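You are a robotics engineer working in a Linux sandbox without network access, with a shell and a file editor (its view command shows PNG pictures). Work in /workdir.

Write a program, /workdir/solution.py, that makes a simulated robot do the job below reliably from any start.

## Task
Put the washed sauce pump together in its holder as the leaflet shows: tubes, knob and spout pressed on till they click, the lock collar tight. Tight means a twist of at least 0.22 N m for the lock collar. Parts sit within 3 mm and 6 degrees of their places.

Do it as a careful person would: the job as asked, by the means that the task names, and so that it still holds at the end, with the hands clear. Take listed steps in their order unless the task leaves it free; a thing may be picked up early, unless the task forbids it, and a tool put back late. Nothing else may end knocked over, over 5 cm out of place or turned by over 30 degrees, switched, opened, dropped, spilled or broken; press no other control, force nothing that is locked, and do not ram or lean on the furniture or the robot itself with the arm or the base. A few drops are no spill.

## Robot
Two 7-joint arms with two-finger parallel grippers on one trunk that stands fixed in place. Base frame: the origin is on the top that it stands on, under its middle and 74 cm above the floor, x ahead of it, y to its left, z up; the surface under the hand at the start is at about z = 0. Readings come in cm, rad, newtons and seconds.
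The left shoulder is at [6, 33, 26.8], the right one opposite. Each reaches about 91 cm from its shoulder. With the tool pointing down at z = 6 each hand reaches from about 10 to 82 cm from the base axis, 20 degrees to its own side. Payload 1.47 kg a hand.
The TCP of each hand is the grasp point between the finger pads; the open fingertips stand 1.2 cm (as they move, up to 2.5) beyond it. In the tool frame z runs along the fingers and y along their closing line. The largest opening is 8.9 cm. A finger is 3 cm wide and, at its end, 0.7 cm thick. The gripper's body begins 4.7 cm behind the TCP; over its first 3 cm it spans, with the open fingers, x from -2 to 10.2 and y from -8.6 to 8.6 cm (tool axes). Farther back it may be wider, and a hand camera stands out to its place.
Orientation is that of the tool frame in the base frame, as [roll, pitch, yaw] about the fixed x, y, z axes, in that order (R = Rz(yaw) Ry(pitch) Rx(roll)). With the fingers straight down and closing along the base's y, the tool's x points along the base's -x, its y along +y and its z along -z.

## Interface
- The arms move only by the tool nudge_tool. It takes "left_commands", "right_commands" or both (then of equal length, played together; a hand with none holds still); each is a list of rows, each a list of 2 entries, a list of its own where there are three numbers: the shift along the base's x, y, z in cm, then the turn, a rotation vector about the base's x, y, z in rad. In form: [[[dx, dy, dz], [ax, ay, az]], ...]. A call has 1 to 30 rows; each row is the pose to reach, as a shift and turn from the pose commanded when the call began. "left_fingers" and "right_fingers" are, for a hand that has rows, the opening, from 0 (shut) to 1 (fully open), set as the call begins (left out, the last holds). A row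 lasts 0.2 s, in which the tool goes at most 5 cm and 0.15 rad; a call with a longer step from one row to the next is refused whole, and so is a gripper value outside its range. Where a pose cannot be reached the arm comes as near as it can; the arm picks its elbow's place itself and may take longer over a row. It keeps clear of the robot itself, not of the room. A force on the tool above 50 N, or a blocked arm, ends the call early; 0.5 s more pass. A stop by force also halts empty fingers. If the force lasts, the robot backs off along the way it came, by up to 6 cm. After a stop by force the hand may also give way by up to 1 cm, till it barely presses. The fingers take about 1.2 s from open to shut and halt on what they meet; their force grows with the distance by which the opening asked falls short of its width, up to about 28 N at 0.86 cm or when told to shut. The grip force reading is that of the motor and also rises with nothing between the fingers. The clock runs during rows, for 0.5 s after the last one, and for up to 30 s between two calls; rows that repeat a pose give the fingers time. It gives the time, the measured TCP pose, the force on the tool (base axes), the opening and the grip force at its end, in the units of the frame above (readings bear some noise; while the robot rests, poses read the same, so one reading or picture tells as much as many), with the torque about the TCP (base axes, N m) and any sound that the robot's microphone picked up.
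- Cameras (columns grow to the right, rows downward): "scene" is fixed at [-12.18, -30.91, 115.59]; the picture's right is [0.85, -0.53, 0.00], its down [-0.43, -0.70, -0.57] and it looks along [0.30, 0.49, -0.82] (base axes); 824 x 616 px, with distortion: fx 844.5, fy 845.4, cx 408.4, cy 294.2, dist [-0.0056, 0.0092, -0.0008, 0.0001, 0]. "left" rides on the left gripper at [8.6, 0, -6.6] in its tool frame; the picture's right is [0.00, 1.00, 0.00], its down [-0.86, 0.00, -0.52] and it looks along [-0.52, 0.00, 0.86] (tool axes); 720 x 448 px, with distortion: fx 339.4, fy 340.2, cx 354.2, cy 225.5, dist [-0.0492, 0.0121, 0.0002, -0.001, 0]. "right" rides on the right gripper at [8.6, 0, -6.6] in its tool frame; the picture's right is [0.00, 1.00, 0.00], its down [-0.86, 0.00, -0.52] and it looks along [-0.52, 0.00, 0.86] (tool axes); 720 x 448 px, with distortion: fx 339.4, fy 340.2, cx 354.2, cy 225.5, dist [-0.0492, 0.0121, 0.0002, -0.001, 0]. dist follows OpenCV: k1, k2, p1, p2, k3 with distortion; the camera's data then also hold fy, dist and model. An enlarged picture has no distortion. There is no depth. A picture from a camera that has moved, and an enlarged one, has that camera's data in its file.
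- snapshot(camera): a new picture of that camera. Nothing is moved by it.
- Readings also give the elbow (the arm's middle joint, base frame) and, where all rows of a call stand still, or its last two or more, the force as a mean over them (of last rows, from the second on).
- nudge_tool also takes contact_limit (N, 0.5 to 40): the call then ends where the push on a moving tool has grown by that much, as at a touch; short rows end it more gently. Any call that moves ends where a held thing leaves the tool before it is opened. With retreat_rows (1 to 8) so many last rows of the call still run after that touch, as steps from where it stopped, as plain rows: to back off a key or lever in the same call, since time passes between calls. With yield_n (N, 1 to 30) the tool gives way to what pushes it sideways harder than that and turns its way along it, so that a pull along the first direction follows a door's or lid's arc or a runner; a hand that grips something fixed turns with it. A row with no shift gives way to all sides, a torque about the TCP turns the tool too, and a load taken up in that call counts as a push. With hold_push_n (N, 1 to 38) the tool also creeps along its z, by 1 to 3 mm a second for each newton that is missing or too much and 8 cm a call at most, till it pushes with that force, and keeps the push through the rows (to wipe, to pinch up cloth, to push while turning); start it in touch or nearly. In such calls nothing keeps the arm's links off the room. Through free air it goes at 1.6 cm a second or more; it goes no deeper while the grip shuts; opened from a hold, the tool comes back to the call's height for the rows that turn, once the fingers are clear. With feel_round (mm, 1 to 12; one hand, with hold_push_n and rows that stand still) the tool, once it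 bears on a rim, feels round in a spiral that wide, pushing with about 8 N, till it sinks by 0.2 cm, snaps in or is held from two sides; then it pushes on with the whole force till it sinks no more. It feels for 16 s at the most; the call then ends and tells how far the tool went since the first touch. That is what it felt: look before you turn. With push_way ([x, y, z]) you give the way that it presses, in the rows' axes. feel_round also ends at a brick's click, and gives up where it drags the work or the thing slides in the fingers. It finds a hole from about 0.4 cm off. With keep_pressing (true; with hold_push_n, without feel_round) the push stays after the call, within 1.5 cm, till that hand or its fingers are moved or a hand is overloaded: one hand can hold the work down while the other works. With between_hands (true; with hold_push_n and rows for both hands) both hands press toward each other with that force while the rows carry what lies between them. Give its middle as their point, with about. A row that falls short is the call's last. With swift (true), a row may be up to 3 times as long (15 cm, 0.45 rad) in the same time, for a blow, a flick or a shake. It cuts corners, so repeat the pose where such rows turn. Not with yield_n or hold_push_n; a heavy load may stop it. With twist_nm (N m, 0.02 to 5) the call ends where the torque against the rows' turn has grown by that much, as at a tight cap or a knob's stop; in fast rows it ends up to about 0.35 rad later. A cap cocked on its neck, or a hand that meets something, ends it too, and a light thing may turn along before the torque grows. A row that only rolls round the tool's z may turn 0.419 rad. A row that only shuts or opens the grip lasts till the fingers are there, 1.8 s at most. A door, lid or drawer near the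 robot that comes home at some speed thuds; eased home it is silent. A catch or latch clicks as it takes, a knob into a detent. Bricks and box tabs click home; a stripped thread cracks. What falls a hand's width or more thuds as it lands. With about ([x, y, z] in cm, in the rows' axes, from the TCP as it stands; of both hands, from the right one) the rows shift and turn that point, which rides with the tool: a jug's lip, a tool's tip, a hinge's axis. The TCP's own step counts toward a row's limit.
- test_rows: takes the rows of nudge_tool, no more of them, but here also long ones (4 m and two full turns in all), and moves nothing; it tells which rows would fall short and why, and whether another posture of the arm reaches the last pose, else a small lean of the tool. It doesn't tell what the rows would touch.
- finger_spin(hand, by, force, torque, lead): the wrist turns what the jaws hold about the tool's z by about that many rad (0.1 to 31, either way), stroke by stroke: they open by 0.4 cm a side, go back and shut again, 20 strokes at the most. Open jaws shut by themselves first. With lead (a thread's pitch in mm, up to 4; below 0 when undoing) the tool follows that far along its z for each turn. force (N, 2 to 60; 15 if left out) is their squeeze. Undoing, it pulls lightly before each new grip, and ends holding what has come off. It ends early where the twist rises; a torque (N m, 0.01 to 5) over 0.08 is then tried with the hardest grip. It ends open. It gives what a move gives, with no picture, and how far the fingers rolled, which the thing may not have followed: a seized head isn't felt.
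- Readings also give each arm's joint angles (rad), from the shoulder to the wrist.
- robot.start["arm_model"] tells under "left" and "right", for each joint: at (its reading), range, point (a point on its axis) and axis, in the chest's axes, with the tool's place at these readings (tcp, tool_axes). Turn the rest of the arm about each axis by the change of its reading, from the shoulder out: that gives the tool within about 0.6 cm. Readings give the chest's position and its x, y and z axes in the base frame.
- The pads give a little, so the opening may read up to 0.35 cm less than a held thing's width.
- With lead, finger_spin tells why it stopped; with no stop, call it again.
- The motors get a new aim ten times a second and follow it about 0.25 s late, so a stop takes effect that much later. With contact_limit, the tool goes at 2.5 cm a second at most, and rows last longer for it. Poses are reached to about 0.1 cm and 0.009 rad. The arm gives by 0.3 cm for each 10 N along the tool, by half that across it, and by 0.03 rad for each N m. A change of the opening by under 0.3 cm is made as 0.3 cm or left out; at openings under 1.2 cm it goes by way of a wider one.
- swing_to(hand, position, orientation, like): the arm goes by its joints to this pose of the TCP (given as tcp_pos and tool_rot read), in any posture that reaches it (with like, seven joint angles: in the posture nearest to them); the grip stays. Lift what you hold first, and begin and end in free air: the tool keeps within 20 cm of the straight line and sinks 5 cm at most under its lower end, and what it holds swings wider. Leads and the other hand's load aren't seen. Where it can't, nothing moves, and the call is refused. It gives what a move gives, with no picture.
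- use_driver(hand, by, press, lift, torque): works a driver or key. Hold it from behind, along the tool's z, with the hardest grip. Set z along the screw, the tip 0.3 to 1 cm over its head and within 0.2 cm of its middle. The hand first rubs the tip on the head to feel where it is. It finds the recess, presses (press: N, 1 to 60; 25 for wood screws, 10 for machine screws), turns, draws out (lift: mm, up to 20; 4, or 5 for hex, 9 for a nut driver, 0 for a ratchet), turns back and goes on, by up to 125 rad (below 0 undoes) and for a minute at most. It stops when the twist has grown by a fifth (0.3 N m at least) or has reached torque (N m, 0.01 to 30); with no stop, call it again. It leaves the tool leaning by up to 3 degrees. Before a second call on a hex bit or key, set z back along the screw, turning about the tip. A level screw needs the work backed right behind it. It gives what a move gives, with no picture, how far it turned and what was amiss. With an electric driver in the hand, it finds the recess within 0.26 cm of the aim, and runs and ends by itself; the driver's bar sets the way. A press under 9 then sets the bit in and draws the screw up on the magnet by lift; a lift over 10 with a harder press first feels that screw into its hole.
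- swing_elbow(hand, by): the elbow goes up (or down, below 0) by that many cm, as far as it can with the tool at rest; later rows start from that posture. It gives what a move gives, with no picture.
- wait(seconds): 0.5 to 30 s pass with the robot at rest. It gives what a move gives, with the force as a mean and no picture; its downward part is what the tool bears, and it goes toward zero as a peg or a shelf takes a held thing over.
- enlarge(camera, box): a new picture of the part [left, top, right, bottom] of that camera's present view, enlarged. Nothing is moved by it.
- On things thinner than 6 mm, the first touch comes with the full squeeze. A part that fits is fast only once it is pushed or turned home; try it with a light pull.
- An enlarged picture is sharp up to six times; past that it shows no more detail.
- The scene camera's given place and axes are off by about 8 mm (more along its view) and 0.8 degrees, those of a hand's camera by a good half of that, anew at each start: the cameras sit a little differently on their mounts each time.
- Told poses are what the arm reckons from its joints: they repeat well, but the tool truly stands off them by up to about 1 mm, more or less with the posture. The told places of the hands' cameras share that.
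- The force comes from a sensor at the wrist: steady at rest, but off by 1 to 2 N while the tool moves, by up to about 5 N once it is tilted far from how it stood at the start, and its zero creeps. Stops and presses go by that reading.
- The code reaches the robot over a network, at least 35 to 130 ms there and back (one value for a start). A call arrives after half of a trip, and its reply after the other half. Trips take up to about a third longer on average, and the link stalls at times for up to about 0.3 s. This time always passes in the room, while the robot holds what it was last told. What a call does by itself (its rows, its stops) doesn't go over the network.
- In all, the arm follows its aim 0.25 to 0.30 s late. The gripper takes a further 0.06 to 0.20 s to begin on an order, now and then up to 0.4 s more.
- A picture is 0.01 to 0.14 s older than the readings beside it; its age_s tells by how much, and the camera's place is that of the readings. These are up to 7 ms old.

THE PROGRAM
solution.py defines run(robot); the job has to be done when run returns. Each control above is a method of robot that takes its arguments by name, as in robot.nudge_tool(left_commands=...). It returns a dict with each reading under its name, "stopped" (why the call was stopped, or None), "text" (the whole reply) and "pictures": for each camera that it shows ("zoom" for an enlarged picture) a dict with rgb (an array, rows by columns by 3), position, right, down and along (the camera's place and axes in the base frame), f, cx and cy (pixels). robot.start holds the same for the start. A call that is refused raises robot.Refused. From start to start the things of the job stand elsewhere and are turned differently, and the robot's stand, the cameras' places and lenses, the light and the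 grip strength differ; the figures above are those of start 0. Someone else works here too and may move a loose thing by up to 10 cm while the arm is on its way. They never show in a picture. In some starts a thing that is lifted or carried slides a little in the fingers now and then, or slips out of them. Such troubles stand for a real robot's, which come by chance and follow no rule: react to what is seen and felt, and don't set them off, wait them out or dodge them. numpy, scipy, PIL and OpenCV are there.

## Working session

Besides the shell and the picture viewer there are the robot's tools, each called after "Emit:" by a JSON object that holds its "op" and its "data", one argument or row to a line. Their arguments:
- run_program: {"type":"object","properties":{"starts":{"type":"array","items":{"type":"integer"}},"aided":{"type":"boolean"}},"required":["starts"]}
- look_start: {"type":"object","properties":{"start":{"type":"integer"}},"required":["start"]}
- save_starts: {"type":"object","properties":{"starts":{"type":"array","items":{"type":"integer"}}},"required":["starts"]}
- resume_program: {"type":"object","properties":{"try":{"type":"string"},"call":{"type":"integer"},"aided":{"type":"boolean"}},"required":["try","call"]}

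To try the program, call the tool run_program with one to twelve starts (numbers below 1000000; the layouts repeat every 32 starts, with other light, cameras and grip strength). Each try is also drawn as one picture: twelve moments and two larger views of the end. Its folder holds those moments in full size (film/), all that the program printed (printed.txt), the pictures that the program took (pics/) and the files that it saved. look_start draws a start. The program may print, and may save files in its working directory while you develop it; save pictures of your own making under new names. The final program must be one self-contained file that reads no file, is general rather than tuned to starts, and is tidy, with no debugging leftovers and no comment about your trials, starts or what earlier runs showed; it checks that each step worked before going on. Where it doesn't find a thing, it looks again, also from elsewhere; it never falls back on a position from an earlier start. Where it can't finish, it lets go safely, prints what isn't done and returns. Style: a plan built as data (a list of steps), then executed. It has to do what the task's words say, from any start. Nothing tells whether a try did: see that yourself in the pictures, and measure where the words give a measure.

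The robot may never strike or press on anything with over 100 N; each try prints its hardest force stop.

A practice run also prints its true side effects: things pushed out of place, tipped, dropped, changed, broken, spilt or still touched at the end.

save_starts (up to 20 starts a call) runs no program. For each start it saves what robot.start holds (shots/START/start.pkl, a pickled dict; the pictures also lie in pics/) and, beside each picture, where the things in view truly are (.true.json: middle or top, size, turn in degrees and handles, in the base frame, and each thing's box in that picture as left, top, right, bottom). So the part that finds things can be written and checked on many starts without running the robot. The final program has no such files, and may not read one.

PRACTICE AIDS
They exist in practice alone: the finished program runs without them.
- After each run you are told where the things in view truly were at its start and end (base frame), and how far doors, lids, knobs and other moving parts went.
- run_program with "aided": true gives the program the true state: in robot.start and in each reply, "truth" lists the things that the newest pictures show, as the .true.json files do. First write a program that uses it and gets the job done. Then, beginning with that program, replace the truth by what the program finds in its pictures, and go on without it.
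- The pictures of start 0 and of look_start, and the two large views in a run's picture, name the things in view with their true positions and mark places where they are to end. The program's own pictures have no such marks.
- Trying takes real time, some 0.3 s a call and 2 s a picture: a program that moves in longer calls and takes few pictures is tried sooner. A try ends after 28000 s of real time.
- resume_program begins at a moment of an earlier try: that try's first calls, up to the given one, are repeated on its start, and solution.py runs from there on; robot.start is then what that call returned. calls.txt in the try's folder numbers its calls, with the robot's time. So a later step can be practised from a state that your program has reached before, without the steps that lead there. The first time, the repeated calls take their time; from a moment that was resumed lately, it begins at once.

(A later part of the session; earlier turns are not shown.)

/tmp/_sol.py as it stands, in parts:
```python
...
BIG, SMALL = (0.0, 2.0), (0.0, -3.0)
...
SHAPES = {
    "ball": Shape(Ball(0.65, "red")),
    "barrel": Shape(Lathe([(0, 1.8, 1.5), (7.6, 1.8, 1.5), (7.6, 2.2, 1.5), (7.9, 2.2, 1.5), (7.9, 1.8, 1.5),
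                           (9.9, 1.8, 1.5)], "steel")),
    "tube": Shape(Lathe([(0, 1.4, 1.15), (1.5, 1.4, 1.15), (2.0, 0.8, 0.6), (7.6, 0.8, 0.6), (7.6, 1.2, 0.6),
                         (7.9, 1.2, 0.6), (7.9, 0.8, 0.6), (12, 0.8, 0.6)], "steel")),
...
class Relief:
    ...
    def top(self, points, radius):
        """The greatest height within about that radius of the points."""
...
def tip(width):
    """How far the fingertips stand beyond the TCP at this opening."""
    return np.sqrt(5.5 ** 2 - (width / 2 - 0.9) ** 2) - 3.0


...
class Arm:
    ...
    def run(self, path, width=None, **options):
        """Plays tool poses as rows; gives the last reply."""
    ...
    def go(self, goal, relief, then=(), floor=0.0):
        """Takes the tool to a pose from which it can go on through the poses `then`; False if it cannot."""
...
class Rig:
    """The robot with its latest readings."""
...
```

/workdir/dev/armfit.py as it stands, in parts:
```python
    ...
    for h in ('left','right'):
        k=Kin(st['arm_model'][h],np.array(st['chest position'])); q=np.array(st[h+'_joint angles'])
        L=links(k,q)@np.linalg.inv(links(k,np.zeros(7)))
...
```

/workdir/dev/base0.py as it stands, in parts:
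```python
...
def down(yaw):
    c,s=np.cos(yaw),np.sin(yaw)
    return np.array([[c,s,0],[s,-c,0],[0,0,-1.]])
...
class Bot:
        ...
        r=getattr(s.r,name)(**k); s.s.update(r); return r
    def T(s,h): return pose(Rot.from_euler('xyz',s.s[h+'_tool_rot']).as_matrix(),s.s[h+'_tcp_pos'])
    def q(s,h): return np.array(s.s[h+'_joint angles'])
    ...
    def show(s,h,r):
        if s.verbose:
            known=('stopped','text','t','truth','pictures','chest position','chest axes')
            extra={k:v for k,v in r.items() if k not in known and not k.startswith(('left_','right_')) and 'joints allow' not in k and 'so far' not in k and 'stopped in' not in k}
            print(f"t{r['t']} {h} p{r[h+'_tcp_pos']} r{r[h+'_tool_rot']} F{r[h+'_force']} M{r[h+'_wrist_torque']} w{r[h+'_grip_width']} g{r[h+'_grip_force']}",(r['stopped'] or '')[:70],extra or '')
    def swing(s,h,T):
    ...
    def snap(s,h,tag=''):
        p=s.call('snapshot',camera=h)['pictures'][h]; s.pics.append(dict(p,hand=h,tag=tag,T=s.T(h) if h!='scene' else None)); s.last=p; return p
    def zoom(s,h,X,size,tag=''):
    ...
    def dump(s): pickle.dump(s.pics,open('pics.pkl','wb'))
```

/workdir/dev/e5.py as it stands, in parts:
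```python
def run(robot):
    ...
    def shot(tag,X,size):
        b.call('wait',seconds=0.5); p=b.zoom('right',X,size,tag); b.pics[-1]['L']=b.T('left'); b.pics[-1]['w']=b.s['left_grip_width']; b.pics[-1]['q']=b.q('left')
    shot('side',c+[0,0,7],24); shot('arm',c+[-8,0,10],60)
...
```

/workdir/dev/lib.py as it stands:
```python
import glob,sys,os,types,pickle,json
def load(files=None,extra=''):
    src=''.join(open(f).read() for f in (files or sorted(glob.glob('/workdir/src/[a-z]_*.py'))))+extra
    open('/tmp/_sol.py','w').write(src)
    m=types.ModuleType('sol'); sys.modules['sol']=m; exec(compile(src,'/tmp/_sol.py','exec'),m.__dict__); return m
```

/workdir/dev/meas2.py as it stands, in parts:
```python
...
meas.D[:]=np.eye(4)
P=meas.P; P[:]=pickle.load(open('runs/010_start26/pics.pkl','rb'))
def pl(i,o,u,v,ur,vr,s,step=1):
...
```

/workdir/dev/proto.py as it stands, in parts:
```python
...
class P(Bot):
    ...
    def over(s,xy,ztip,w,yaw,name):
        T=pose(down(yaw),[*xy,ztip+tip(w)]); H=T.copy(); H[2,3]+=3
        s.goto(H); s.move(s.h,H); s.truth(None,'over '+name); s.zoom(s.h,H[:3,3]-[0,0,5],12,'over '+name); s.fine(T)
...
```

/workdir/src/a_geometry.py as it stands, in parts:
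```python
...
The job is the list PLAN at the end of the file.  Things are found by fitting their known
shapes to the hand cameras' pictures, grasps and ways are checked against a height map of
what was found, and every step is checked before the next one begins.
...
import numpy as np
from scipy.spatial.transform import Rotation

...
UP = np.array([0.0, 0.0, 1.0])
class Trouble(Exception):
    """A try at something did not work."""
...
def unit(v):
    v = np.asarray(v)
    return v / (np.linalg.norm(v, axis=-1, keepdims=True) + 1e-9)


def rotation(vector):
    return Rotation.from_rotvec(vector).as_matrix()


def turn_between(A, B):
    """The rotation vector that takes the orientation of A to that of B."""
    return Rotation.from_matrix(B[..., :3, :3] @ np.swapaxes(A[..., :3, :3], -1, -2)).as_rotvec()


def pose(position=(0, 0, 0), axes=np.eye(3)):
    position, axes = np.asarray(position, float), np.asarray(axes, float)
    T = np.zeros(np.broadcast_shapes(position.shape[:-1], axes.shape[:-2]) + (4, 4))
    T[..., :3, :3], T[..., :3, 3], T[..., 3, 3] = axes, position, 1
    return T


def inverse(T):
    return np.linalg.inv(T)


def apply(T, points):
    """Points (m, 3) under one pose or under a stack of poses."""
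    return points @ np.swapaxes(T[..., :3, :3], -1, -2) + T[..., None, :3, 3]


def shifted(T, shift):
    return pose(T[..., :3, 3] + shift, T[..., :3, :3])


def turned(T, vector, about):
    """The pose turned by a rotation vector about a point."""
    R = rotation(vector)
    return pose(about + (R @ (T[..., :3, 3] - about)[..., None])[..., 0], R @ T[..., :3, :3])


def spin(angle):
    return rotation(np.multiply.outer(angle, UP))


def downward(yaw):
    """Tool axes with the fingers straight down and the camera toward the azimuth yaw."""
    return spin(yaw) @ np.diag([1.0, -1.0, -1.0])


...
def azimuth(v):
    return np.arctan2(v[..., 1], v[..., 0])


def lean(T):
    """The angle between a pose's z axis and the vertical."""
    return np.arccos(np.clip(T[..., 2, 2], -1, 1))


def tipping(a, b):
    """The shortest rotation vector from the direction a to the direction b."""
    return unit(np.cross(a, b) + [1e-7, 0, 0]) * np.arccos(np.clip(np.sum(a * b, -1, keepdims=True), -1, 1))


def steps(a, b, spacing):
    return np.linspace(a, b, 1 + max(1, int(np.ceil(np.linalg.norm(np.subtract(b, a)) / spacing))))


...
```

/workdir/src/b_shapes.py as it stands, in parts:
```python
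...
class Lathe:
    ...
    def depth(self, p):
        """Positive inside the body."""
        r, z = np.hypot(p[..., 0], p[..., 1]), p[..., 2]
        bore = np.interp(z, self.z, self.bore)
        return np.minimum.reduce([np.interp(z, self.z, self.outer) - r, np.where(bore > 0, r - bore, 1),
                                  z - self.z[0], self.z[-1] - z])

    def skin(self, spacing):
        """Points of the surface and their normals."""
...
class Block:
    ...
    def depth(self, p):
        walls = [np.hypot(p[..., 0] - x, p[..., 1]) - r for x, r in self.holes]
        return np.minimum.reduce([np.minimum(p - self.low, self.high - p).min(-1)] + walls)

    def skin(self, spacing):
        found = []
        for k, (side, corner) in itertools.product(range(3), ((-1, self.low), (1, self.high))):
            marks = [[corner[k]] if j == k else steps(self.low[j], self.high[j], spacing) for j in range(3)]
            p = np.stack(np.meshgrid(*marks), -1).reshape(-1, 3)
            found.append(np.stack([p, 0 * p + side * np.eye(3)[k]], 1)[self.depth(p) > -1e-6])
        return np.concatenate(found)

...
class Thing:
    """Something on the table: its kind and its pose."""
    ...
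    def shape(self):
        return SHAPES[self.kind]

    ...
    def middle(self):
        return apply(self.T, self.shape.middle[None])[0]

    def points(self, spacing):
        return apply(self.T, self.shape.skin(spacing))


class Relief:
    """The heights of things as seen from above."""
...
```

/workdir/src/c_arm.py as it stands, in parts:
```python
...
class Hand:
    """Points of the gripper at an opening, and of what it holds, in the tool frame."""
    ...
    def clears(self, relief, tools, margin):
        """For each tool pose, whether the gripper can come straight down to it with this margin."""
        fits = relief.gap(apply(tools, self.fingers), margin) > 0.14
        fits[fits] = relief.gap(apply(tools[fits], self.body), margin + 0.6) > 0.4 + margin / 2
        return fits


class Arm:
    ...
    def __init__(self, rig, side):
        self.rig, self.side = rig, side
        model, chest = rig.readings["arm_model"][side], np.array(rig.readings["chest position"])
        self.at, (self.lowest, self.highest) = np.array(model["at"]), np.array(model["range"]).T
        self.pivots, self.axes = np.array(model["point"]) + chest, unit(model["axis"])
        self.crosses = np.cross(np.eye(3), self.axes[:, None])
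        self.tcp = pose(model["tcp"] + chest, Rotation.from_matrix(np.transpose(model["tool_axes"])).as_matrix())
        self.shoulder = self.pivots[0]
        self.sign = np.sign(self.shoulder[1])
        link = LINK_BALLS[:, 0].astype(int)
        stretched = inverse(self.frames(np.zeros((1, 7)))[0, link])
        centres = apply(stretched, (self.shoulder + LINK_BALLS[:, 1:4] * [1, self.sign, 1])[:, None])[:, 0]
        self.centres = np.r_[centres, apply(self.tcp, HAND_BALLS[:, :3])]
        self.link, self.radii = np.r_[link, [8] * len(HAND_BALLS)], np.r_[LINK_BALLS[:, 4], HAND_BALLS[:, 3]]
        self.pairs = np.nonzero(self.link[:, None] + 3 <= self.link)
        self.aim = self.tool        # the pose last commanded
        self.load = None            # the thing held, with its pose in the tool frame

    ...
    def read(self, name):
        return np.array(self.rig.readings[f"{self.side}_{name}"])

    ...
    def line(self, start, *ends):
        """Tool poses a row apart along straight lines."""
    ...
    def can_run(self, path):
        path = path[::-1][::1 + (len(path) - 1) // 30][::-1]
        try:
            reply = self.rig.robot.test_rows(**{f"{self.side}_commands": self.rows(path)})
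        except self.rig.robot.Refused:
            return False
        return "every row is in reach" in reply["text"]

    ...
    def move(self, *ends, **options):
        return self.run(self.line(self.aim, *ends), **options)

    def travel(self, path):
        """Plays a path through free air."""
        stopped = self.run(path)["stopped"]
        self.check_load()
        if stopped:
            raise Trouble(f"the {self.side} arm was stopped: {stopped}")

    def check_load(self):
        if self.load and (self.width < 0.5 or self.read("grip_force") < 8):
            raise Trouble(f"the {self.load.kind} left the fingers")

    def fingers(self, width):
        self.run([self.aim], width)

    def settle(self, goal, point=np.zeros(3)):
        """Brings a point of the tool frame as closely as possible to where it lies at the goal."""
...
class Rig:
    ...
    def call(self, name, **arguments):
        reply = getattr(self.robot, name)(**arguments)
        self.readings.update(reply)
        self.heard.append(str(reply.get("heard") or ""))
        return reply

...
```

```bash
cd /workdir && cat > src/f_handling.py <<'E'


# ---------------------------------------------------------------- taking and setting down

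@dataclass
class Grip:
    """How a part is held: its width there, the point at the fingertips when it is built in,
    and the points that may lie between the pads when it is only moved."""
    width: float
    fitting: tuple
    anchors: tuple


GRIPS = {
    "ball": Grip(1.3, (0, 0.25), ((0, 0.65),)),
    "barrel": Grip(3.6, (0, 8.0), ((0, 9.2), (0, 5.0), (0, 4.0))),
    "tube": Grip(1.6, (0, 8.0), ((0, 9.8), (0, 5.0))),
    "spring": Grip(2.5, (0, 3.2), ((0, 3.3), (0, 2.25))),
    "plunger": Grip(1.0, (0, 7.2), ((0, 7.5), (0, 5.5), (0, 4.0))),
    "cover": Grip(5.6, (2, 0.2), ((0, 0.6), (2, 0.6), (-2, 0.6), (4, 0.6), (-4, 0.6))),
    "collar": Grip(4.7, (0, 0.5), ((0, 1.1),)),
    "ring": Grip(2.6, (0, 0.25), ((0, 0.8),)),
    "knob": Grip(3.8, (0, 1.1), ((0, 2.0),)),
    "spout": Grip(2.8, (0, 0.9), ((0, 2.0),)),
}
# Where on the pad an anchor may lie (across, back from the tip), and what that costs.
PAD_SPOTS = ((0, 1.2, 0), (0, 0.7, 0.2), (0, 0.4, 0.4), (0.7, 0.7, 0.6), (-0.7, 0.7, 0.6), (0.8, 0.4, 1.0),
             (-0.8, 0.4, 1.0), (1.2, 0.3, 2.0), (-1.2, 0.3, 2.0))
# How far each finger opens, the margin round the gripper, and what that costs.
CLEARANCES = ((1.0, 1.2, 0), (0.9, 0.6, 0.4), (0.6, 0.4, 1.0), (0.35, 0.2, 2.5))
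STEEPEST = np.radians(64)
ROUND = np.radians(np.arange(0, 360, 15))


def grasp_table(kind, fitting):
    """Tool poses in a part's frame and their costs."""
    grip, reach = GRIPS[kind], tip(GRIPS[kind].width)
    if fitting:
        yaws = ROUND[:1] if kind in ("cover", "spout") else ROUND
        return pose((grip.fitting[0], 0, grip.fitting[1] + reach), downward(yaws)), 0 * yaws
    yaws = ROUND[::12] if kind == "cover" else ROUND
    axes = (downward(yaws)[:, None] @ rotation(np.outer(ROUND, [0, 1, 0]))).reshape(-1, 3, 3)
    ways = list(itertools.product(enumerate(grip.anchors), PAD_SPOTS))
    return (np.concatenate([pose((x, 0, z) - axes @ (across, 0, reach - back), axes)
                            for (_, (x, z)), (across, back, _) in ways]),
            np.repeat([0.1 * rank + cost for (rank, _), (*_, cost) in ways], len(axes)))


def levelled(part):
    """The pose of a round part spun about its own axis so that its y axis is level."""
    if part.kind == "ball":
        return pose(part.middle - part.shape.middle)
    if part.kind in ("cover", "spout"):
        return part.T
    axis = part.T[:3, 2]
    return pose(part.T[:3, 3], rotation(tipping(UP, axis)) @ spin(azimuth(axis) if lean(part.T) > 0.4 else 0.0))


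class Handler:
    """Takes parts up and sets them down."""

    def __init__(self, scene):
        self.scene, self.rig = scene, scene.rig

    def clear_grasps(self, part, fitting, obstacles):
        """The grasps that the gripper has room for: cost, opening and tool pose in the part's frame."""
        part.T = levelled(part)
        grasps, costs = grasp_table(part.kind, fitting)
        tools, width = part.T @ grasps, GRIPS[part.kind].width
        tilt = np.pi - lean(tools)
        lowest = apply(tools, np.array([(x, y * width / 2, tip(width)) for x in (-1.6, 1.6) for y in (-1, 1)]))
        keep = np.flatnonzero((tilt < (0.45 if fitting else STEEPEST)) & (lowest[..., 2].min(1) > 0.14)
                              & (np.abs(tools[:, 2, 1]) < 0.4))
        shut, own, others = Hand(width), Relief([part]), Relief(obstacles)
        keep = keep[shut.clears(others, tools[keep], 0.1)]
        keep = keep[part.shape.depth(apply(grasps[keep], shut.fingers)).max(1, initial=0) < 0.07]
        costs = costs + 1.5 * tilt + 6 * np.abs(tools[:, 2, 1])
        found = []
        for gap, margin, cost in CLEARANCES:
            hand = Hand(width + 2 * gap)
            fits = hand.clears(others, tools[keep], margin)
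            fits[fits] = hand.clears(own, tools[keep[fits]], 0.2)
            found += [(costs[k] + cost, width + 2 * gap, grasps[k]) for k in keep[fits]]
            keep = keep[~fits]
        return sorted(found, key=lambda grasp: grasp[0])

    def reachable(self, arm, options, tools, relief):
        """Those of the options (cost first) whose tool pose the arm reaches, the cheapest first."""
        for first in range(0, min(len(options), 360), 24):
            postures = arm.postures(np.array(tools[first:first + 24]), relief)
            yield from sorted(((option[0] + 0.5 * found[0][0], *option[1:])
                               for option, found in zip(options[first:], postures) if found), key=lambda o: o[0])

    def grasps(self, arm, part, fitting, obstacles):
        options = self.clear_grasps(part, fitting, obstacles)
        if not fitting:
            options = [(cost + 1.5 * np.pi - 1.5 * lean(self.resting(part) @ grasp), opening, grasp)
                       for cost, opening, grasp in options if self.can_rest(part, grasp)]
            options.sort(key=lambda option: option[0])
        return self.reachable(arm, options, [part.T @ option[2] for option in options], Relief(obstacles + [part]))

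    def resting(self, part):
        """The pose in which to set a part down at the origin: upright, or on its side if it is upside down."""
        if lean(part.T) < 2.0:
            return pose()
        T = turned(part.T, unit(tipping(part.T[:3, 2], UP)) * (lean(part.T) - np.pi / 2), part.middle)
        return shifted(T, -part.middle * [1, 1, 0] - apply(T, part.shape.skin(0.5))[:, 2].min() * UP)

    def can_rest(self, part, grasp):
        tool, hand = self.resting(part) @ grasp, self.scene.shut_hand(part.kind)
        return (np.pi - lean(tool) < STEEPEST and apply(tool, hand.fingers)[:, 2].min() > 0.14
                and apply(tool, hand.body)[:, 2].min() > 0.8)

    def free_places(self, arm, part, grasp):
        """Poses for a part at free spots of the table, where the arm can set it down with this grasp."""
        things = self.scene.things(without=part) + self.scene.finished_pump()
        relief, resting = Relief(things), self.resting(part)
        grid = np.stack(np.meshgrid(np.arange(-17, 17, 1.5), np.arange(-35, 31, 1.5), 0.0), -1).reshape(-1, 3)
        spots = apply(self.scene.station.T, grid) * [1, 1, 0]
        room = cKDTree(np.concatenate([thing.points(1.0)[:, :2] for thing in things])).query(spots[:, :2])[0]
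        room -= np.linalg.norm(apply(resting, part.shape.skin(1.0) - part.shape.middle)[:, :2], axis=1).max()
        out = np.linalg.norm((spots - self.rig.left.shoulder)[:, :2], axis=1)
        costs = (0.5 * (6 - room).clip(0) + 0.3 * (np.abs(out - 39) - 13).clip(0)
                 + 0.15 * (15 - np.linalg.norm(grid, axis=1)).clip(0)
                 + 0.01 * np.linalg.norm(spots - part.middle, axis=1))
        chosen = []
        for k in np.argsort(costs):
            if room[k] > 1.8 and len(chosen) < 12 and all(np.linalg.norm(spots[k] - spots[j]) > 3.5 for j in chosen):
                chosen.append(k)
        centred = shifted(resting, -apply(resting, part.shape.middle[None])[0] * [1, 1, 0])
        places = np.concatenate([pose(spots[k], spin(ROUND[::2])) @ centred for k in chosen] + [np.zeros((0, 4, 4))])
        fits = Hand(GRIPS[part.kind].width + 1.6).clears(relief, places @ grasp, 0.8)
        options = [(cost, place) for cost, place in zip(np.repeat(costs[chosen], 12)[fits], places[fits])]
        return (place for _, place in self.reachable(arm, options, places[fits] @ grasp, relief))

    def take(self, name, arm, fitting):
        """Takes a part up; False if this arm has no grasp for it."""
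        scene = self.scene
        part, tries = scene.parts[name], 0
        relief = Relief(scene.things())
        for _, opening, grasp in self.grasps(arm, part, fitting, scene.things(without=part)):
            if not fitting and next(self.free_places(arm, part, grasp), None) is None:
                continue
            tool = part.T @ grasp
            lookout, above = self.lookout(tool, opening, relief), shifted(tool, 2.5 * UP)
            if abs(arm.width - opening) > 0.2:
                arm.fingers(opening)
            if arm.go(lookout, relief, then=[above, tool], floor=12.0):
                break
            tries += 1
            if tries == 6:
                return False
        else:
            return False
        scene.last_look(arm, name)
        tool = part.T @ grasp
        above = shifted(tool, 2.5 * UP)
        if not arm.move(above, contact_limit=4)["stopped"]:
            arm.settle(above)
            arm.run(list(pose(steps(above[:3, 3], tool[:3, 3], 0.4)[1:], tool[:3, :3])), contact_limit=4)
        if arm.tool[2, 3] > tool[2, 3] + 0.25:
            arm.move(shifted(arm.aim, 6 * UP))
            raise Trouble(f"the fingers met something above the {name}")
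        arm.fingers(0)
        if abs(arm.width - GRIPS[part.kind].width) > 0.3:
            width = arm.width
            arm.fingers(opening)
            arm.move(shifted(arm.aim, 6 * UP))
            raise Trouble(f"the fingers shut at {width:.1f} cm, not on the {name}")
        held = inverse(arm.tool) @ part.T
        held[:3, :3] = rotation([1, 0, 1] * turn_between(held, inverse(grasp))) @ held[:3, :3]
        held[1, 3] = inverse(grasp)[1, 3]
        arm.load = Thing(part.kind, held)
        del scene.parts[name]
        arm.travel(arm.line(arm.aim, shifted(arm.aim, 2.5 * UP)))
        return True

    def lookout(self, tool, opening, relief):
        """A pose drawn back from a grasp, from which the hand's camera sees the part."""
        hand, above = Hand(opening), shifted(tool, 2.5 * UP)
        for rise in (0, 2, 4, 6):
            lookout = shifted(above, rise * UP - 4 * tool[:3, 2])
            way = pose(np.linspace(above[:3, 3], lookout[:3, 3], 8)[1:], tool[:3, :3])
            if hand.clears(relief, way, 0.2).all():
                return lookout
        return shifted(tool, 6.5 * UP)

    def let_go(self, arm, name, gap=0.7):
        """Opens the fingers and lifts them clear of the part."""
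        part = Thing(arm.load.kind, arm.tool @ arm.load.T)
        arm.load = None
        arm.fingers(GRIPS[part.kind].width + 2 * gap)
        self.scene.parts[name] = part
        return part

    def set_down(self, name, arm):
        """Sets the part in the hand down on a free spot."""
        held = Thing(arm.load.kind, arm.tool @ arm.load.T)
        grasp, relief = inverse(arm.load.T), Relief(self.scene.things())
        for place in itertools.islice(self.free_places(arm, held, grasp), 6):
            tool = place @ grasp
            if arm.go(shifted(tool, 1.2 * UP), relief, then=[tool]):
                break
        else:
            raise Trouble(f"there is no free place for the {name}")
        arm.run([shifted(tool, z * UP) for z in steps(1.0, -0.6, 0.2)], contact_limit=2.5)
        arm.check_load()
        part = self.let_go(arm, name, 0.8)
        part.T = place
        relief = Relief(self.scene.things())
        arm.move(shifted(arm.aim, 2.5 * UP), self.lookout(arm.aim, arm.width, relief))
        self.scene.last_look(arm, name)

    def move_aside(self, name, waiting=()):
        """Moves a part to a free spot and stands it up there, first moving what lies in its way."""
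        scene = self.scene
        part = scene.parts[name]
        for arm in (self.rig.left, self.rig.right):
            if not scene.lying_on(part) and self.take(name, arm, False):
                return self.set_down(name, arm)
        loose = [other for other in scene.loose() if other != name and other not in waiting]
        loose.sort(key=lambda other: scene.distance(part, scene.parts[other]))
        blockers = scene.lying_on(part) or [other for other in loose[:2] if scene.distance(part, scene.parts[other]) < 6]
        if not blockers or blockers[0] in waiting:
            raise Trouble(f"no grasp was found for the {name}")
        return self.move_aside(blockers[0], (*waiting, name))

    def is_handy(self, name):
        """Whether a part can be taken as it is built in, even beside the finished pump."""
        scene = self.scene
        part = scene.parts[name]
        if scene.lying_on(part) or scene.crowds_the_foot(part):
            return False
        grasps = self.grasps(self.rig.left, part, True, scene.things(without=part) + scene.finished_pump())
        return next(grasps, (np.inf,))[0] < 2.6

    def make_handy(self, name):
        for _ in range(5):
            if self.is_handy(name):
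                return
            self.move_aside(name)
        raise Trouble(f"the {name} could not be laid ready")
E
sed -i 's/^from scipy.spatial.transform import Rotation/from scipy.spatial import cKDTree\nfrom scipy.spatial.transform import Rotation/' src/a_geometry.py
cat > dev/truthscene.py <<'E'


# ======== dev: truth-based scene
import pickle,time
np.set_printoptions(precision=2,suppress=True,linewidth=170)
NAMES={'valve ball':'ball','return spring':'spring','plunger':'plunger','pump cover':'cover','portion ring':'ring','outlet tube':'tube','lock collar':'collar','red knob':'knob','swivel spout':'spout','pump barrel':'barrel','valve foot':'foot','sauce pump leaflet':'leaflet'}
def truth_pose(t,flip=False):
    k=NAMES[t['name']]; yaw=np.radians(t['yaw']); tilt=np.radians(t['tilt'])
    if k in('barrel','plunger','spring','tube') and t['tilt']>30: R=spin(yaw+np.pi*flip)@rotation([0,tilt,0])
    elif k in('cover','spout'): R=spin(yaw)
    else: R=np.eye(3)
    T=pose(np.array(t['centre'])-R@SHAPES[k].middle,R)
    for lv in (0,0.8):
        if t['tilt']<3 and abs(T[2,3]-lv)<0.12: T[2,3]=lv
    return T
SEATS={'ball 1':(*BIG,2.65),'ball 2':(*SMALL,2.65),'barrel':(*BIG,2.6),'tube':(*SMALL,2.6),'spring':(*BIG,4.1),'plunger':(*BIG,8.6),'cover':(0,0,10.5),'collar':(*BIG,11.3),'ring 1':(*BIG,13.0),'ring 2':(*BIG,14.2),'knob':(*BIG,17.4),'spout':(*SMALL,13.1)}
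class Scene:
    def __init__(s,rig): s.rig=rig; s.parts={}; s.built=set(); s.hands={}; s.pics=[]
    def things(s,without=None): return [s.station,s.foot,s.leaflet,Thing('mast',pose())]+[p for p in s.parts.values() if p is not without]
    def loose(s): return [n for n in s.parts if n not in s.built]
    def seat(s,name): return s.foot.T@pose(SEATS[name],spin(-np.pi/2))
    def finished_pump(s): return [Thing(n.split()[0],s.seat(n)) for n in SEATS]
    def shut_hand(s,kind):
        if kind not in s.hands: s.hands[kind]=Hand(GRIPS[kind].width)
        return s.hands[kind]
    def distance(s,a,b): return cKDTree(a.points(0.5)).query(b.points(0.5))[0].min()
    def lying_on(s,part):
        own=Relief([part]); out=[]
        for n in s.loose():
            o=s.parts[n]
            if o is not part and np.linalg.norm(o.middle-part.middle)<o.shape.reach+part.shape.reach:
                p=o.points(0.3); h=own.top(p,0.1); over=h>0
                if over.sum()>3 and np.mean(p[over,2]-h[over])>0: out.append(n)
        return out
    def crowds_the_foot(s,part):
        p=np.abs(apply(inverse(s.foot.T),part.points(0.5)))
        return bool((((p[:,0]<7.5)&(p[:,1]<9)&(p[:,2]>3.8))|((p[:,0]<3)&(p[:,1]<5.5))).any())
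    def load_truth(s,T,flip=False):
        for t in T:
            k=NAMES.get(t['name'])
            if k=='foot': s.foot=Thing('foot',pose((*t['centre'][:2],0))); s.station=Thing('station',s.foot.T.copy())
            elif k=='leaflet': s.leaflet=Thing('leaflet',pose((t['centre'][0]-9.65,t['centre'][1],0),spin(np.radians(t['yaw']+90) if abs(t['yaw']+90)<30 else 0.)))
            elif k:
                P=Thing(k,truth_pose(t,flip))
                if any(o.kind==k and np.linalg.norm(o.middle-P.middle)<0.5 for o in s.parts.values()): continue
                n=k if k not in('ball','ring') else k+(' 2' if k+' 1' in s.parts else ' 1')
                s.parts[n]=P
    def snap(s,arm,tag,at=None,size=12):
        r=s.rig.call('snapshot',camera=arm.side) if at is None else None
        if at is not None:
            C=arm.tool@MOUNT; c=apply(inverse(C),at[None])[0]; u=339.4*c[:2]/c[2]+[354.2,225.5]; h=min(220,339.4*size/c[2]/2); u=np.clip(u,[1.6*h,h],[719-1.6*h,447-h])
            r=s.rig.call('enlarge',camera=arm.side,box=[int(x) for x in (u[0]-1.6*h,u[1]-h,u[0]+1.6*h,u[1]+h)])
        p=dict(list(r['pictures'].values())[0]); p['rgb']=cv2.imencode('.png',p['rgb'])[1]
        s.pics.append(dict(picture=p,tag=tag,side=arm.side,readings={k:v for k,v in s.rig.readings.items() if k not in('pictures','text','arm_model','truth')},truth=r.get('truth'),load=None if not arm.load else (arm.load.kind,arm.load.T)))
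        pickle.dump(s.pics,open('pics.pkl','wb'))
        return r.get('truth') or []
    def last_look(s,arm,name):
        part=s.parts[name]; T=[t for t in s.snap(arm,'look '+name,part.middle,2*part.shape.reach+5) if NAMES.get(t['name'])==part.kind]
        T.sort(key=lambda t:np.linalg.norm(t['centre']-part.middle))
        log('  look',name,part.middle,T[:1] and (T[0]['centre'],T[0]['yaw'],T[0]['tilt']))
        if not T: raise Trouble('not seen')
        d=np.array(T[0]['centre'])-part.middle; d[2]*=abs(d[2])>0.12; part.T=shifted(part.T,d)
        if np.linalg.norm(d)>0.8: part.T=truth_pose(T[0]); raise Trouble('moved')
MOUNT=pose((8.6,0,-6.6),Rotation.from_euler('xyz',(-31.1,0,90),degrees=True).as_matrix())
LOG=[]
def log(*a):
    with open('log.txt','a') as f: print(*a,file=f)
class Spy:
    def __init__(s,robot): s.r=robot; s.start=robot.start; s.Refused=robot.Refused; s.n=0
    def __getattr__(s,name):
        def f(**k):
            s.n+=1
            try: r=getattr(s.r,name)(**k)
            except s.r.Refused as e: log(s.n,name,'REFUSED',str(e)[:300]); raise
            h='right' if 'right_commands' in k or k.get('hand')=='right' else 'left'
            opt={a:(round(b,2) if isinstance(b,float) else b) for a,b in k.items() if 'commands' not in a and a not in('position','orientation','like','hand')}
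            if h+'_tcp_pos' in r:
                extra={a:b for a,b in r.items() if a not in('stopped','text','t','truth','pictures','chest position','chest axes') and not a.startswith(('left_','right_')) and 'joints allow' not in a and 'so far' not in a and 'stopped in' not in a}
                log(s.n,f"t{r['t']}",name[:5],h[0],len(k.get(h+'_commands',())),opt or '','p',r[h+'_tcp_pos'],'r',r[h+'_tool_rot'],'F',r[h+'_force'],'M',r[h+'_wrist_torque'],'w',r[h+'_grip_width'],r[h+'_grip_force'],'q',np.array(r[h+'_joint angles']),(r['stopped'] or '')[:90],extra or '')
            elif name=='test_rows':
                if 'every row' not in r['text']: log(s.n,'test',h,r['text'][:330].replace('\n',' '))
            else: log(s.n,name,opt)
            return r
        return f
E
cat > dev/plantest.py <<'E'
import sys,time; sys.path.insert(0,'/workdir/dev')
from lib import *
import numpy as np
S=load(extra=open('/workdir/dev/truthscene.py').read())
for s in map(int,sys.argv[1:]):
  for flip in (False,True):
    class R: start=pickle.load(open(f'/workdir/shots/{s}/start.pkl','rb'))
    rig=S.Rig(R); sc=S.Scene(rig)
    rig.readings['right_joint angles']=[-1.4,-0.7,0,2.3,0,1.5,0]
    T=sum((json.load(open(f'/workdir/shots/{s}/pics/000_{c}.true.json'))['things'] for c in('scene','left','right')),[])
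    tube=[t for t in T if t['name']=='outlet tube'][0]['centre']
    sc.load_truth([dict(name='valve foot',centre=[tube[0]-14.5,tube[1]-16]),dict(name='sauce pump leaflet',centre=[tube[0]+16.5,tube[1]-16],yaw=-90)]+T,flip)
    H=S.Handler(sc); out=[]; t0=time.time()
    for n,p in sc.parts.items():
        if flip and S.lean(p.T)<0.5: continue
        if H.is_handy(n): continue
        r=None
        for c,o,g in H.grasps(rig.left,p,False,sc.things(without=p)):
            pl=next(H.free_places(rig.left,p,g),None)
            if pl is not None:
                r=f"c{c:.1f} gap{(o-S.GRIPS[p.kind].width)/2:.1f} tilt{np.degrees(np.pi-S.lean(p.T@g)):.0f}/{np.degrees(np.pi-S.lean(pl@g)):.0f}"; break
        out.append(f"{n}({p.middle[0]:.0f},{p.middle[1]:.0f}) {sc.lying_on(p) or ''} {r or 'NONE!!!'}")
    print(s,' | '.join(out),f'{time.time()-t0:.0f}s')
E
OMP_NUM_THREADS=1 python dev/plantest.py $(seq 0 15) > /tmp/a.txt 2>&1 & OMP_NUM_THREADS=1 python dev/plantest.py $(seq 16 31) > /tmp/b.txt 2>&1; wait; cat /tmp/a.txt /tmp/b.txt
```

```text
0 ball 1(22,34)  c1.0 gap1.0 tilt0/0 3s
0  0s
1 ball 2(43,58)  c4.0 gap0.9 tilt30/30 | cover(18,40)  c1.9 gap1.0 tilt0/0 | barrel(27,62)  c2.4 gap1.0 tilt25/60 | knob(33,23)  c0.3 gap1.0 tilt0/0 | spout(46,43)  c0.4 gap0.9 tilt0/0 6s
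1 barrel(27,62)  c2.4 gap1.0 tilt25/60 1s
2 spring(33,11)  c0.0 gap1.0 tilt0/0 | cover(42,8)  NONE!!! | ring 1(31,-4)  c0.4 gap1.0 tilt0/0 | barrel(20,32)  c2.9 gap1.0 tilt55/30 | knob(23,-5)  c0.0 gap1.0 tilt0/0 5s
2 barrel(20,32)  c2.8 gap1.0 tilt55/30 1s
3 ball 1(55,58)  c3.6 gap1.0 tilt30/30 | spring(29,19)  c0.3 gap1.0 tilt0/0 | cover(40,35)  c0.4 gap1.0 tilt0/0 | barrel(42,59)  c3.7 gap1.0 tilt37/60 | collar(20,34)  c1.8 gap1.0 tilt0/0 6s
3 barrel(42,59)  c4.9 gap0.6 tilt37/60 1s
4 cover(42,33)  c0.8 gap1.0 tilt0/0 | ring 2(21,37)  c1.1 gap1.0 tilt0/0 | barrel(22,68)  c2.6 gap1.0 tilt27/60 4s
4 barrel(22,68)  c2.8 gap1.0 tilt27/60 1s
5 ball 1(58,29)  c2.8 gap1.0 tilt15/15 | ball 2(12,-4)  c3.6 gap1.0 tilt30/30 | spring(37,10)  c3.5 gap0.9 tilt30/60 | cover(46,6)  c3.3 gap0.6 tilt0/0 | ring 1(13,-27)  c4.0 gap1.0 tilt30/30 | barrel(16,23)  c3.3 gap1.0 tilt57/30 7s
5 spring(37,10)  c7.1 gap0.6 tilt33/60 | barrel(16,23)  c2.9 gap1.0 tilt27/60 1s
6 ring 2(36,34)  c0.6 gap1.0 tilt0/0 | barrel(33,54)  c2.7 gap1.0 tilt27/60 | collar(31,17)  c0.4 gap1.0 tilt0/0 4s
6 barrel(33,54)  c2.7 gap1.0 tilt57/30 1s
7 cover(41,-2)  c0.4 gap1.0 tilt0/0 | barrel(40,26)  c2.9 gap1.0 tilt26/60 | collar(25,-10)  c0.2 gap1.0 tilt0/0 4s
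7 barrel(40,26)  NONE!!! 0s
8 ball 1(23,25)  c1.1 gap1.0 tilt0/0 | cover(37,19)  c0.7 gap1.0 tilt0/0 | ring 1(38,21) ['cover'] NONE!!! | barrel(39,56)  NONE!!! 4s
8 barrel(39,56)  c2.8 gap1.0 tilt57/30 1s
9 ring 2(24,26)  c0.7 gap1.0 tilt0/0 | barrel(22,35)  c4.4 gap1.0 tilt42/45 3s
9 barrel(22,35)  c3.1 gap0.9 tilt27/60 1s
10 cover(35,12)  c4.5 gap0.4 tilt0/0 | barrel(22,4)  c3.0 gap0.9 tilt27/60 | spout(34,-15)  c0.0 gap1.0 tilt0/0 4s
10 barrel(22,4)  c3.2 gap1.0 tilt27/60 1s
11 ball 1(22,4)  c0.4 gap1.0 tilt0/0 | barrel(17,25)  NONE!!! | collar(22,-28)  c1.2 gap1.0 tilt15/15 | spout(51,-26)  c1.1 gap1.0 tilt15/15 6s
11 barrel(17,25)  c2.6 gap1.0 tilt27/60 1s
12 ball 2(21,4)  c0.4 gap1.0 tilt0/0 | plunger(16,19)  c4.3 gap0.9 tilt36/60 | cover(13,8)  c0.7 gap1.0 tilt0/0 | ring 2(38,-33)  c1.4 gap1.0 tilt0/0 | barrel(49,29)  NONE!!! 5s
12 plunger(16,19)  c5.4 gap1.0 tilt51/45 | barrel(49,29)  c2.9 gap1.0 tilt57/30 1s
13 spring(34,-6)  c0.0 gap1.0 tilt0/0 | cover(54,34)  c0.4 gap1.0 tilt0/0 | ring 1(24,10)  c0.6 gap1.0 tilt0/0 | barrel(14,13)  c6.6 gap0.9 tilt44/45 6s
13 barrel(14,13)  c2.7 gap1.0 tilt27/60 1s
14 ball 1(38,26)  c0.8 gap0.9 tilt0/0 | plunger(24,37)  c5.6 gap0.6 tilt36/60 | barrel(33,43)  c2.7 gap1.0 tilt21/60 4s
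14 plunger(24,37)  c6.2 gap1.0 tilt51/45 | barrel(33,43)  c2.8 gap1.0 tilt36/45 1s
15 plunger(25,37)  c4.9 gap1.0 tilt51/45 | cover(47,37)  NONE!!! | barrel(36,33)  c4.0 gap0.9 tilt27/60 3s
15 plunger(25,37)  NONE!!! | barrel(36,33)  c3.1 gap0.9 tilt27/60 1s
16 cover(29,14)  c0.6 gap1.0 tilt0/0 | ring 1(13,-6)  c3.0 gap0.6 tilt0/0 | barrel(32,33)  c3.2 gap1.0 tilt42/45 | spout(40,2)  c0.0 gap1.0 tilt0/0 5s
16 barrel(32,33)  c3.6 gap1.0 tilt27/60 1s
17 plunger(24,-1)  c0.0 gap1.0 tilt0/0 | cover(14,6)  c0.9 gap1.0 tilt0/0 | ring 1(28,-10)  c0.4 gap1.0 tilt0/0 | barrel(32,13)  c6.4 gap0.6 tilt38/60 | knob(40,3)  c0.0 gap1.0 tilt0/0 | spout(10,-4)  c1.0 gap1.0 tilt15/15 8s
17 barrel(32,13)  c3.0 gap1.0 tilt35/60 1s
18 ball 2(24,2)  c1.4 gap0.9 tilt0/0 | cover(38,6)  c0.7 gap1.0 tilt0/0 | ring 1(25,-9)  c0.4 gap1.0 tilt0/0 | barrel(34,27)  c5.0 gap0.6 tilt42/45 | knob(12,-6)  c0.8 gap1.0 tilt15/15 5s
18 barrel(34,27)  c3.2 gap1.0 tilt27/60 1s
19 ball 1(33,-9)  c0.4 gap1.0 tilt0/0 | plunger(54,28)  c0.8 gap1.0 tilt15/15 | barrel(31,36)  c2.4 gap1.0 tilt27/60 5s
19 barrel(31,36)  c2.7 gap1.0 tilt27/60 1s
20 plunger(38,-7)  c0.5 gap1.0 tilt0/0 | cover(39,-15)  c2.0 gap1.0 tilt0/0 | ring 1(34,-15) ['cover'] NONE!!! | ring 2(40,-18) ['cover'] NONE!!! | barrel(39,35)  c2.8 gap1.0 tilt57/30 6s
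20 barrel(39,35)  c3.3 gap1.0 tilt27/60 1s
21 ball 2(16,-0)  c0.4 gap1.0 tilt0/0 | ring 1(12,5)  c2.4 gap0.9 tilt15/15 | barrel(41,40)  c2.5 gap1.0 tilt27/60 4s
21 barrel(41,40)  c4.4 gap1.0 tilt31/60 1s
22 ball 1(32,12)  c0.8 gap0.9 tilt0/0 | ball 2(29,23)  c1.7 gap0.9 tilt0/0 | spring(15,21)  NONE!!! | ring 1(33,6)  c0.8 gap0.9 tilt0/0 | barrel(32,38)  c2.6 gap1.0 tilt27/60 | knob(12,7)  c1.0 gap1.0 tilt15/15 | spout(9,-2)  c1.2 gap1.0 tilt15/15 6s
22 spring(15,21)  NONE!!! | barrel(32,38)  c3.1 gap1.0 tilt27/60 1s
23 ball 2(39,34)  c1.4 gap0.6 tilt0/0 | cover(22,51)  c2.3 gap1.0 tilt0/0 | ring 1(29,41)  c1.1 gap0.9 tilt0/0 | barrel(35,39)  c3.5 gap1.0 tilt42/45 4s
23 barrel(35,39)  c3.4 gap0.9 tilt27/60 1s
24 ball 2(39,20)  c6.2 gap0.3 tilt30/30 | barrel(42,3)  c3.0 gap0.9 tilt36/60 3s
24 barrel(42,3)  c4.5 gap0.6 tilt36/60 1s
25 plunger(40,10)  c1.2 gap1.0 tilt2/45 | barrel(38,10)  NONE!!! | spout(17,4)  c0.1 gap1.0 tilt0/0 4s
25 plunger(40,10)  c1.2 gap1.0 tilt2/45 | barrel(38,10) ['plunger'] NONE!!! 1s
26 ball 2(40,22)  c2.0 gap0.6 tilt0/0 | cover(42,8)  c0.5 gap1.0 tilt0/0 | ring 1(23,8)  c0.6 gap1.0 tilt0/0 | barrel(15,12)  c5.7 gap1.0 tilt44/45 | collar(24,-29)  c1.5 gap1.0 tilt0/0 | spout(34,-15)  c0.0 gap1.0 tilt0/0 6s
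26 barrel(15,12)  c2.7 gap1.0 tilt27/60 1s
27 ball 2(38,50)  c5.4 gap0.6 tilt45/45 | barrel(15,46)  NONE!!! 4s
27 barrel(15,46)  c2.7 gap1.0 tilt27/60 1s
28 ball 1(38,3)  c0.4 gap1.0 tilt0/0 | ball 2(36,18)  NONE!!! | plunger(31,-10)  c0.0 gap1.0 tilt0/0 | cover(16,6)  c0.7 gap1.0 tilt0/0 | barrel(17,20)  c5.1 gap0.9 tilt27/60 7s
28 barrel(17,20)  c2.9 gap1.0 tilt27/60 1s
29 ball 2(39,52)  c4.0 gap0.9 tilt30/30 | cover(35,16)  c0.5 gap1.0 tilt0/0 | ring 1(34,14) ['cover'] NONE!!! | barrel(17,56)  c3.7 gap1.0 tilt27/60 | spout(33,40)  c2.3 gap0.6 tilt0/0 5s
29 barrel(17,56)  c2.5 gap1.0 tilt27/60 1s
30 cover(16,7)  c0.7 gap1.0 tilt0/0 | ring 1(38,3)  c0.4 gap1.0 tilt0/0 | ring 2(14,-21)  c1.8 gap1.0 tilt15/15 | barrel(24,26)  c3.4 gap1.0 tilt26/60 5s
30 barrel(24,26)  c3.9 gap0.6 tilt26/60 1s
31 ball 1(38,9)  c1.4 gap0.9 tilt0/0 | ball 2(50,-4)  c3.0 gap0.6 tilt0/0 | plunger(40,7)  c2.9 gap0.9 tilt18/60 | cover(42,1) ['plunger'] c0.4 gap1.0 tilt0/0 | ring 1(11,1)  c3.8 gap0.6 tilt15/15 | barrel(29,23)  c2.7 gap1.0 tilt27/60 | knob(23,8)  c0.2 gap1.0 tilt0/0 | spout(32,-11)  c0.0 gap1.0 tilt0/0 7s
31 plunger(40,7)  c3.5 gap0.9 tilt18/60 | barrel(29,23)  c2.7 gap1.0 tilt27/60 1s
```

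```bash
cd /workdir && cat > dev/mech.py <<'E'

SURVEY=[(-5.4,20,180),(-5.4,0,180),(-5.4,-20,180),(3,-10,-90),(16,-28,180),(13.4,-20,0),(-7,-20,0),(13.4,0,0),(3,18,90),(16,28,180),(13.4,20,0),(-7,20,0)]
def park(rig,sc):
    a=rig.right; rel=Relief([Thing('leaflet',pose((50,y,0))) for y in(-50,-10,30,70)])
    G=pose((12,-66,38),downward(np.pi/2))
    log('park',a.go(G,rel,floor=28))
def survey(rig,sc):
    T=list(rig.robot.start['truth'])
    tube=[t for t in T if t['name']=='outlet tube'][0]['centre']; S=np.array([tube[0]-14.5,tube[1]-16,0])
    rel=Relief([Thing('station',pose(S)),Thing('leaflet',pose(S+[21,0,0])),Thing('mast',pose())])
    park(rig,sc); a=rig.left; T=[]
    for x,y,yaw in SURVEY:
        ok=a.go(pose(S+[x,y,31],downward(np.radians(yaw))),rel,floor=27); log('survey',x,y,yaw,ok)
        T+=sc.snap(a,'survey')
    sc.load_truth([dict(name='sauce pump leaflet',centre=S+[31,0,0],yaw=-90)]+T+list(rig.robot.start['truth']),FLIP)
    log({n:p.middle for n,p in sc.parts.items()})
def tool_at(a,seat,dz): return shifted(seat,dz*UP)@inverse(a.load.T)
def hover(sc,H,name,entry):
    a=sc.rig.left; H.make_handy(name); log('== take',name)
    assert H.take(name,a,True)
    sc.snap(a,'held '+name,apply(a.tool@a.load.T,a.load.shape.middle[None])[0],2*a.load.shape.reach+3)
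    seat=sc.seat(name)
    R=downward(-np.pi/2)@a.load.T[:3,:3]; seat[:3,:3]=spin(azimuth(R[:,0])) if name not in('cover','spout') else seat[:3,:3]
    rel=Relief(sc.things())
    assert a.go(tool_at(a,seat,entry+3.5),rel,then=[tool_at(a,seat,0)])
    a.settle(tool_at(a,seat,entry+3.5))
    t=sc.snap(a,'over '+name,seat[:3,3]+(entry+2.5)*UP,10); t=[x for x in t if NAMES.get(x['name'])==a.load.kind]
    log('  held at',Thing(a.load.kind,a.tool@a.load.T).middle,[(x['centre'],x['yaw'],x['tilt']) for x in t])
    a.move(tool_at(a,seat,entry+0.4)); a.settle(tool_at(a,seat,entry+0.4),a.load.T[:3,3])
    return a,seat
def down(a,dz,limit=3,step=0.2):
    z0=a.aim; r=a.run([shifted(z0,-z*UP) for z in steps(0,dz,step)[1:]],contact_limit=limit); return r
def where(sc,a,name):
    t=sc.snap(a,'state '+name); log('  TRUTH',[(NAMES[x['name']],x['centre'],x['yaw'],x['tilt']) for x in t if x['name'] in NAMES and np.linalg.norm((x['centre']-sc.foot.T[:3,3])[:2])<7])
def press(a,n=14,d=0.2,limit=40):
    for k in range(n):
        r=a.run([shifted(a.aim,-d*UP)]*3)
        if r['stopped'] or r.get('heard') or abs(r['left_force'][2])>limit: break
def done(sc,H,a,name,seat,gap=0.7,rise=7):
    p=H.let_go(a,name,gap); p.T=seat; sc.built.add(name); a.move(shifted(a.aim,rise*UP)); sc.snap(a,'done '+name,p.middle,12); where(sc,a,name)
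FLIP=False
def early(sc,H):
    for n in('ball 1','ball 2'):
        a,seat=hover(sc,H,n,1.4); down(a,0.35); done(sc,H,a,n,seat,0.5)
    for n in('barrel','tube'):
        a,seat=hover(sc,H,n,1.5); down(a,2.2,4); press(a); a.move(shifted(a.tool,0.05*UP)); done(sc,H,a,n,seat)
    a,seat=hover(sc,H,'spring',8.4); down(a,3.4); done(sc,H,a,'spring',seat,0.5)
    a,seat=hover(sc,H,'plunger',3.9); down(a,4.6); done(sc,H,a,'plunger',seat)
    a,seat=hover(sc,H,'cover',8.1); down(a,4.1,step=0.4); a.settle(tool_at(a,seat,4.4),a.load.T[:3,3]); down(a,4.7); done(sc,H,a,'cover',seat,rise=10)
def run(robot):
    rig=Rig(Spy(robot)); sc=Scene(rig); H=Handler(sc)
    survey(rig,sc)
    b=sc.parts['barrel']
    if b.T[1,2]>0: b.T=truth_pose(dict(name='pump barrel',centre=b.middle,yaw=np.degrees(azimuth(b.T[:3,2]))+180,tilt=87))
    for n in SEATS: log('== handy',n); H.make_handy(n)
    early(sc,H)
    a,seat=hover(sc,H,'collar',7.3); down(a,5,step=0.4); down(a,3.2); where(sc,a,'collar')
    pickle.dump((sc.parts,sc.built,sc.foot,sc.station,sc.leaflet,a.load),open('state.pkl','wb')) if 0 else None
    a.run([a.aim]*2)
E
cat src/[a-z]_*.py dev/truthscene.py dev/mech.py > solution.py; python -c "import solution"
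```

```text
(no output)
```

Emit:
{"op": "run_program", "data": {
  "starts": [0],
  "aided": true
}}

```text
start 0: the program crashed; ended at 98 s after 127 calls; force stops 0; side effects: sp ball0 is still touched; picture: runs/011_start0/film.png
truly, at the start (base frame, cm): valve ball middle [22.4, 33.7, 0.7], turned 94.0 degrees; valve ball middle [42.6, 39.8, 0.7], turned 24.0 degrees; return spring middle [45.6, 34.1, 2.3], turned 35.0 degrees; plunger middle [33.8, 58.1, 5.8], turned 161.0 degrees; pump cover middle [28.1, 3.6, 0.4], turned -93.0 degrees; portion ring middle [9.1, 11.2, 0.6], turned 72.0 degrees; portion ring middle [22.5, 17.2, 0.6], turned -104.0 degrees; outlet tube middle [44.5, 47.5, 6.8], turned -90.0 degrees; lock collar middle [43.2, 18.9, 0.9], turned -96.0 degrees; red knob middle [28.8, 15.5, 1.5], turned -171.0 degrees; swivel spout middle [45.6, 3.6, 1.6], turned 8.0 degrees; brass rinse nozzle middle [40.0, -11.5, 1.8], turned -90.0 degrees; grey wash jet middle [35.0, -11.5, 1.8], turned -90.0 degrees; grey wash jet middle [45.0, -11.5, 1.8], turned -90.0 degrees; brass rinse nozzle middle [30.0, -11.5, 1.8], turned -90.0 degrees; valve foot middle [30.0, 31.5, 2.3], turned -90.0 degrees
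truly, at the end (base frame, cm): valve ball middle [22.4, 33.7, 29.1], turned 94.0 degrees; valve ball middle [42.6, 39.8, 0.7], turned 24.0 degrees; return spring middle [45.6, 34.1, 2.3], turned 35.0 degrees; plunger middle [33.8, 58.1, 5.8], turned 161.0 degrees; pump cover middle [28.1, 3.6, 0.4], turned -93.0 degrees; portion ring middle [9.1, 11.2, 0.6], turned 72.0 degrees; portion ring middle [22.5, 17.2, 0.6], turned -104.0 degrees; pump barrel middle [18.1, 58.8, 2.1], turned 114.0 degrees; outlet tube middle [44.5, 47.5, 6.8], turned -90.0 degrees; lock collar middle [43.2, 18.9, 0.9], turned -96.0 degrees; red knob middle [28.8, 15.5, 1.5], turned -171.0 degrees; swivel spout middle [45.6, 3.6, 1.6], turned 8.0 degrees; valve foot middle [30.0, 31.5, 2.3], turned -90.0 degrees; sauce pump leaflet middle [61.4, 31.5, 13.3], turned -90.0 degrees
Traceback (most recent call last):
  File "solution.py", line 1054, in run
    for n in SEATS: log('== handy',n); H.make_handy(n)
                                       ~~~~~~~~~~~~^^^
  File "solution.py", line 914, in make_handy
    self.move_aside(name)
    ~~~~~~~~~~~~~~~^^^^^^
  File "solution.py", line 893, in move_aside
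    return self.set_down(name, arm)
           ~~~~~~~~~~~~~^^^^^^^^^^^
  File "solution.py", line 878, in set_down
    raise Trouble(f"there is no free place for the {name}")
<run_path>.Trouble: there is no free place for the ball 1
```

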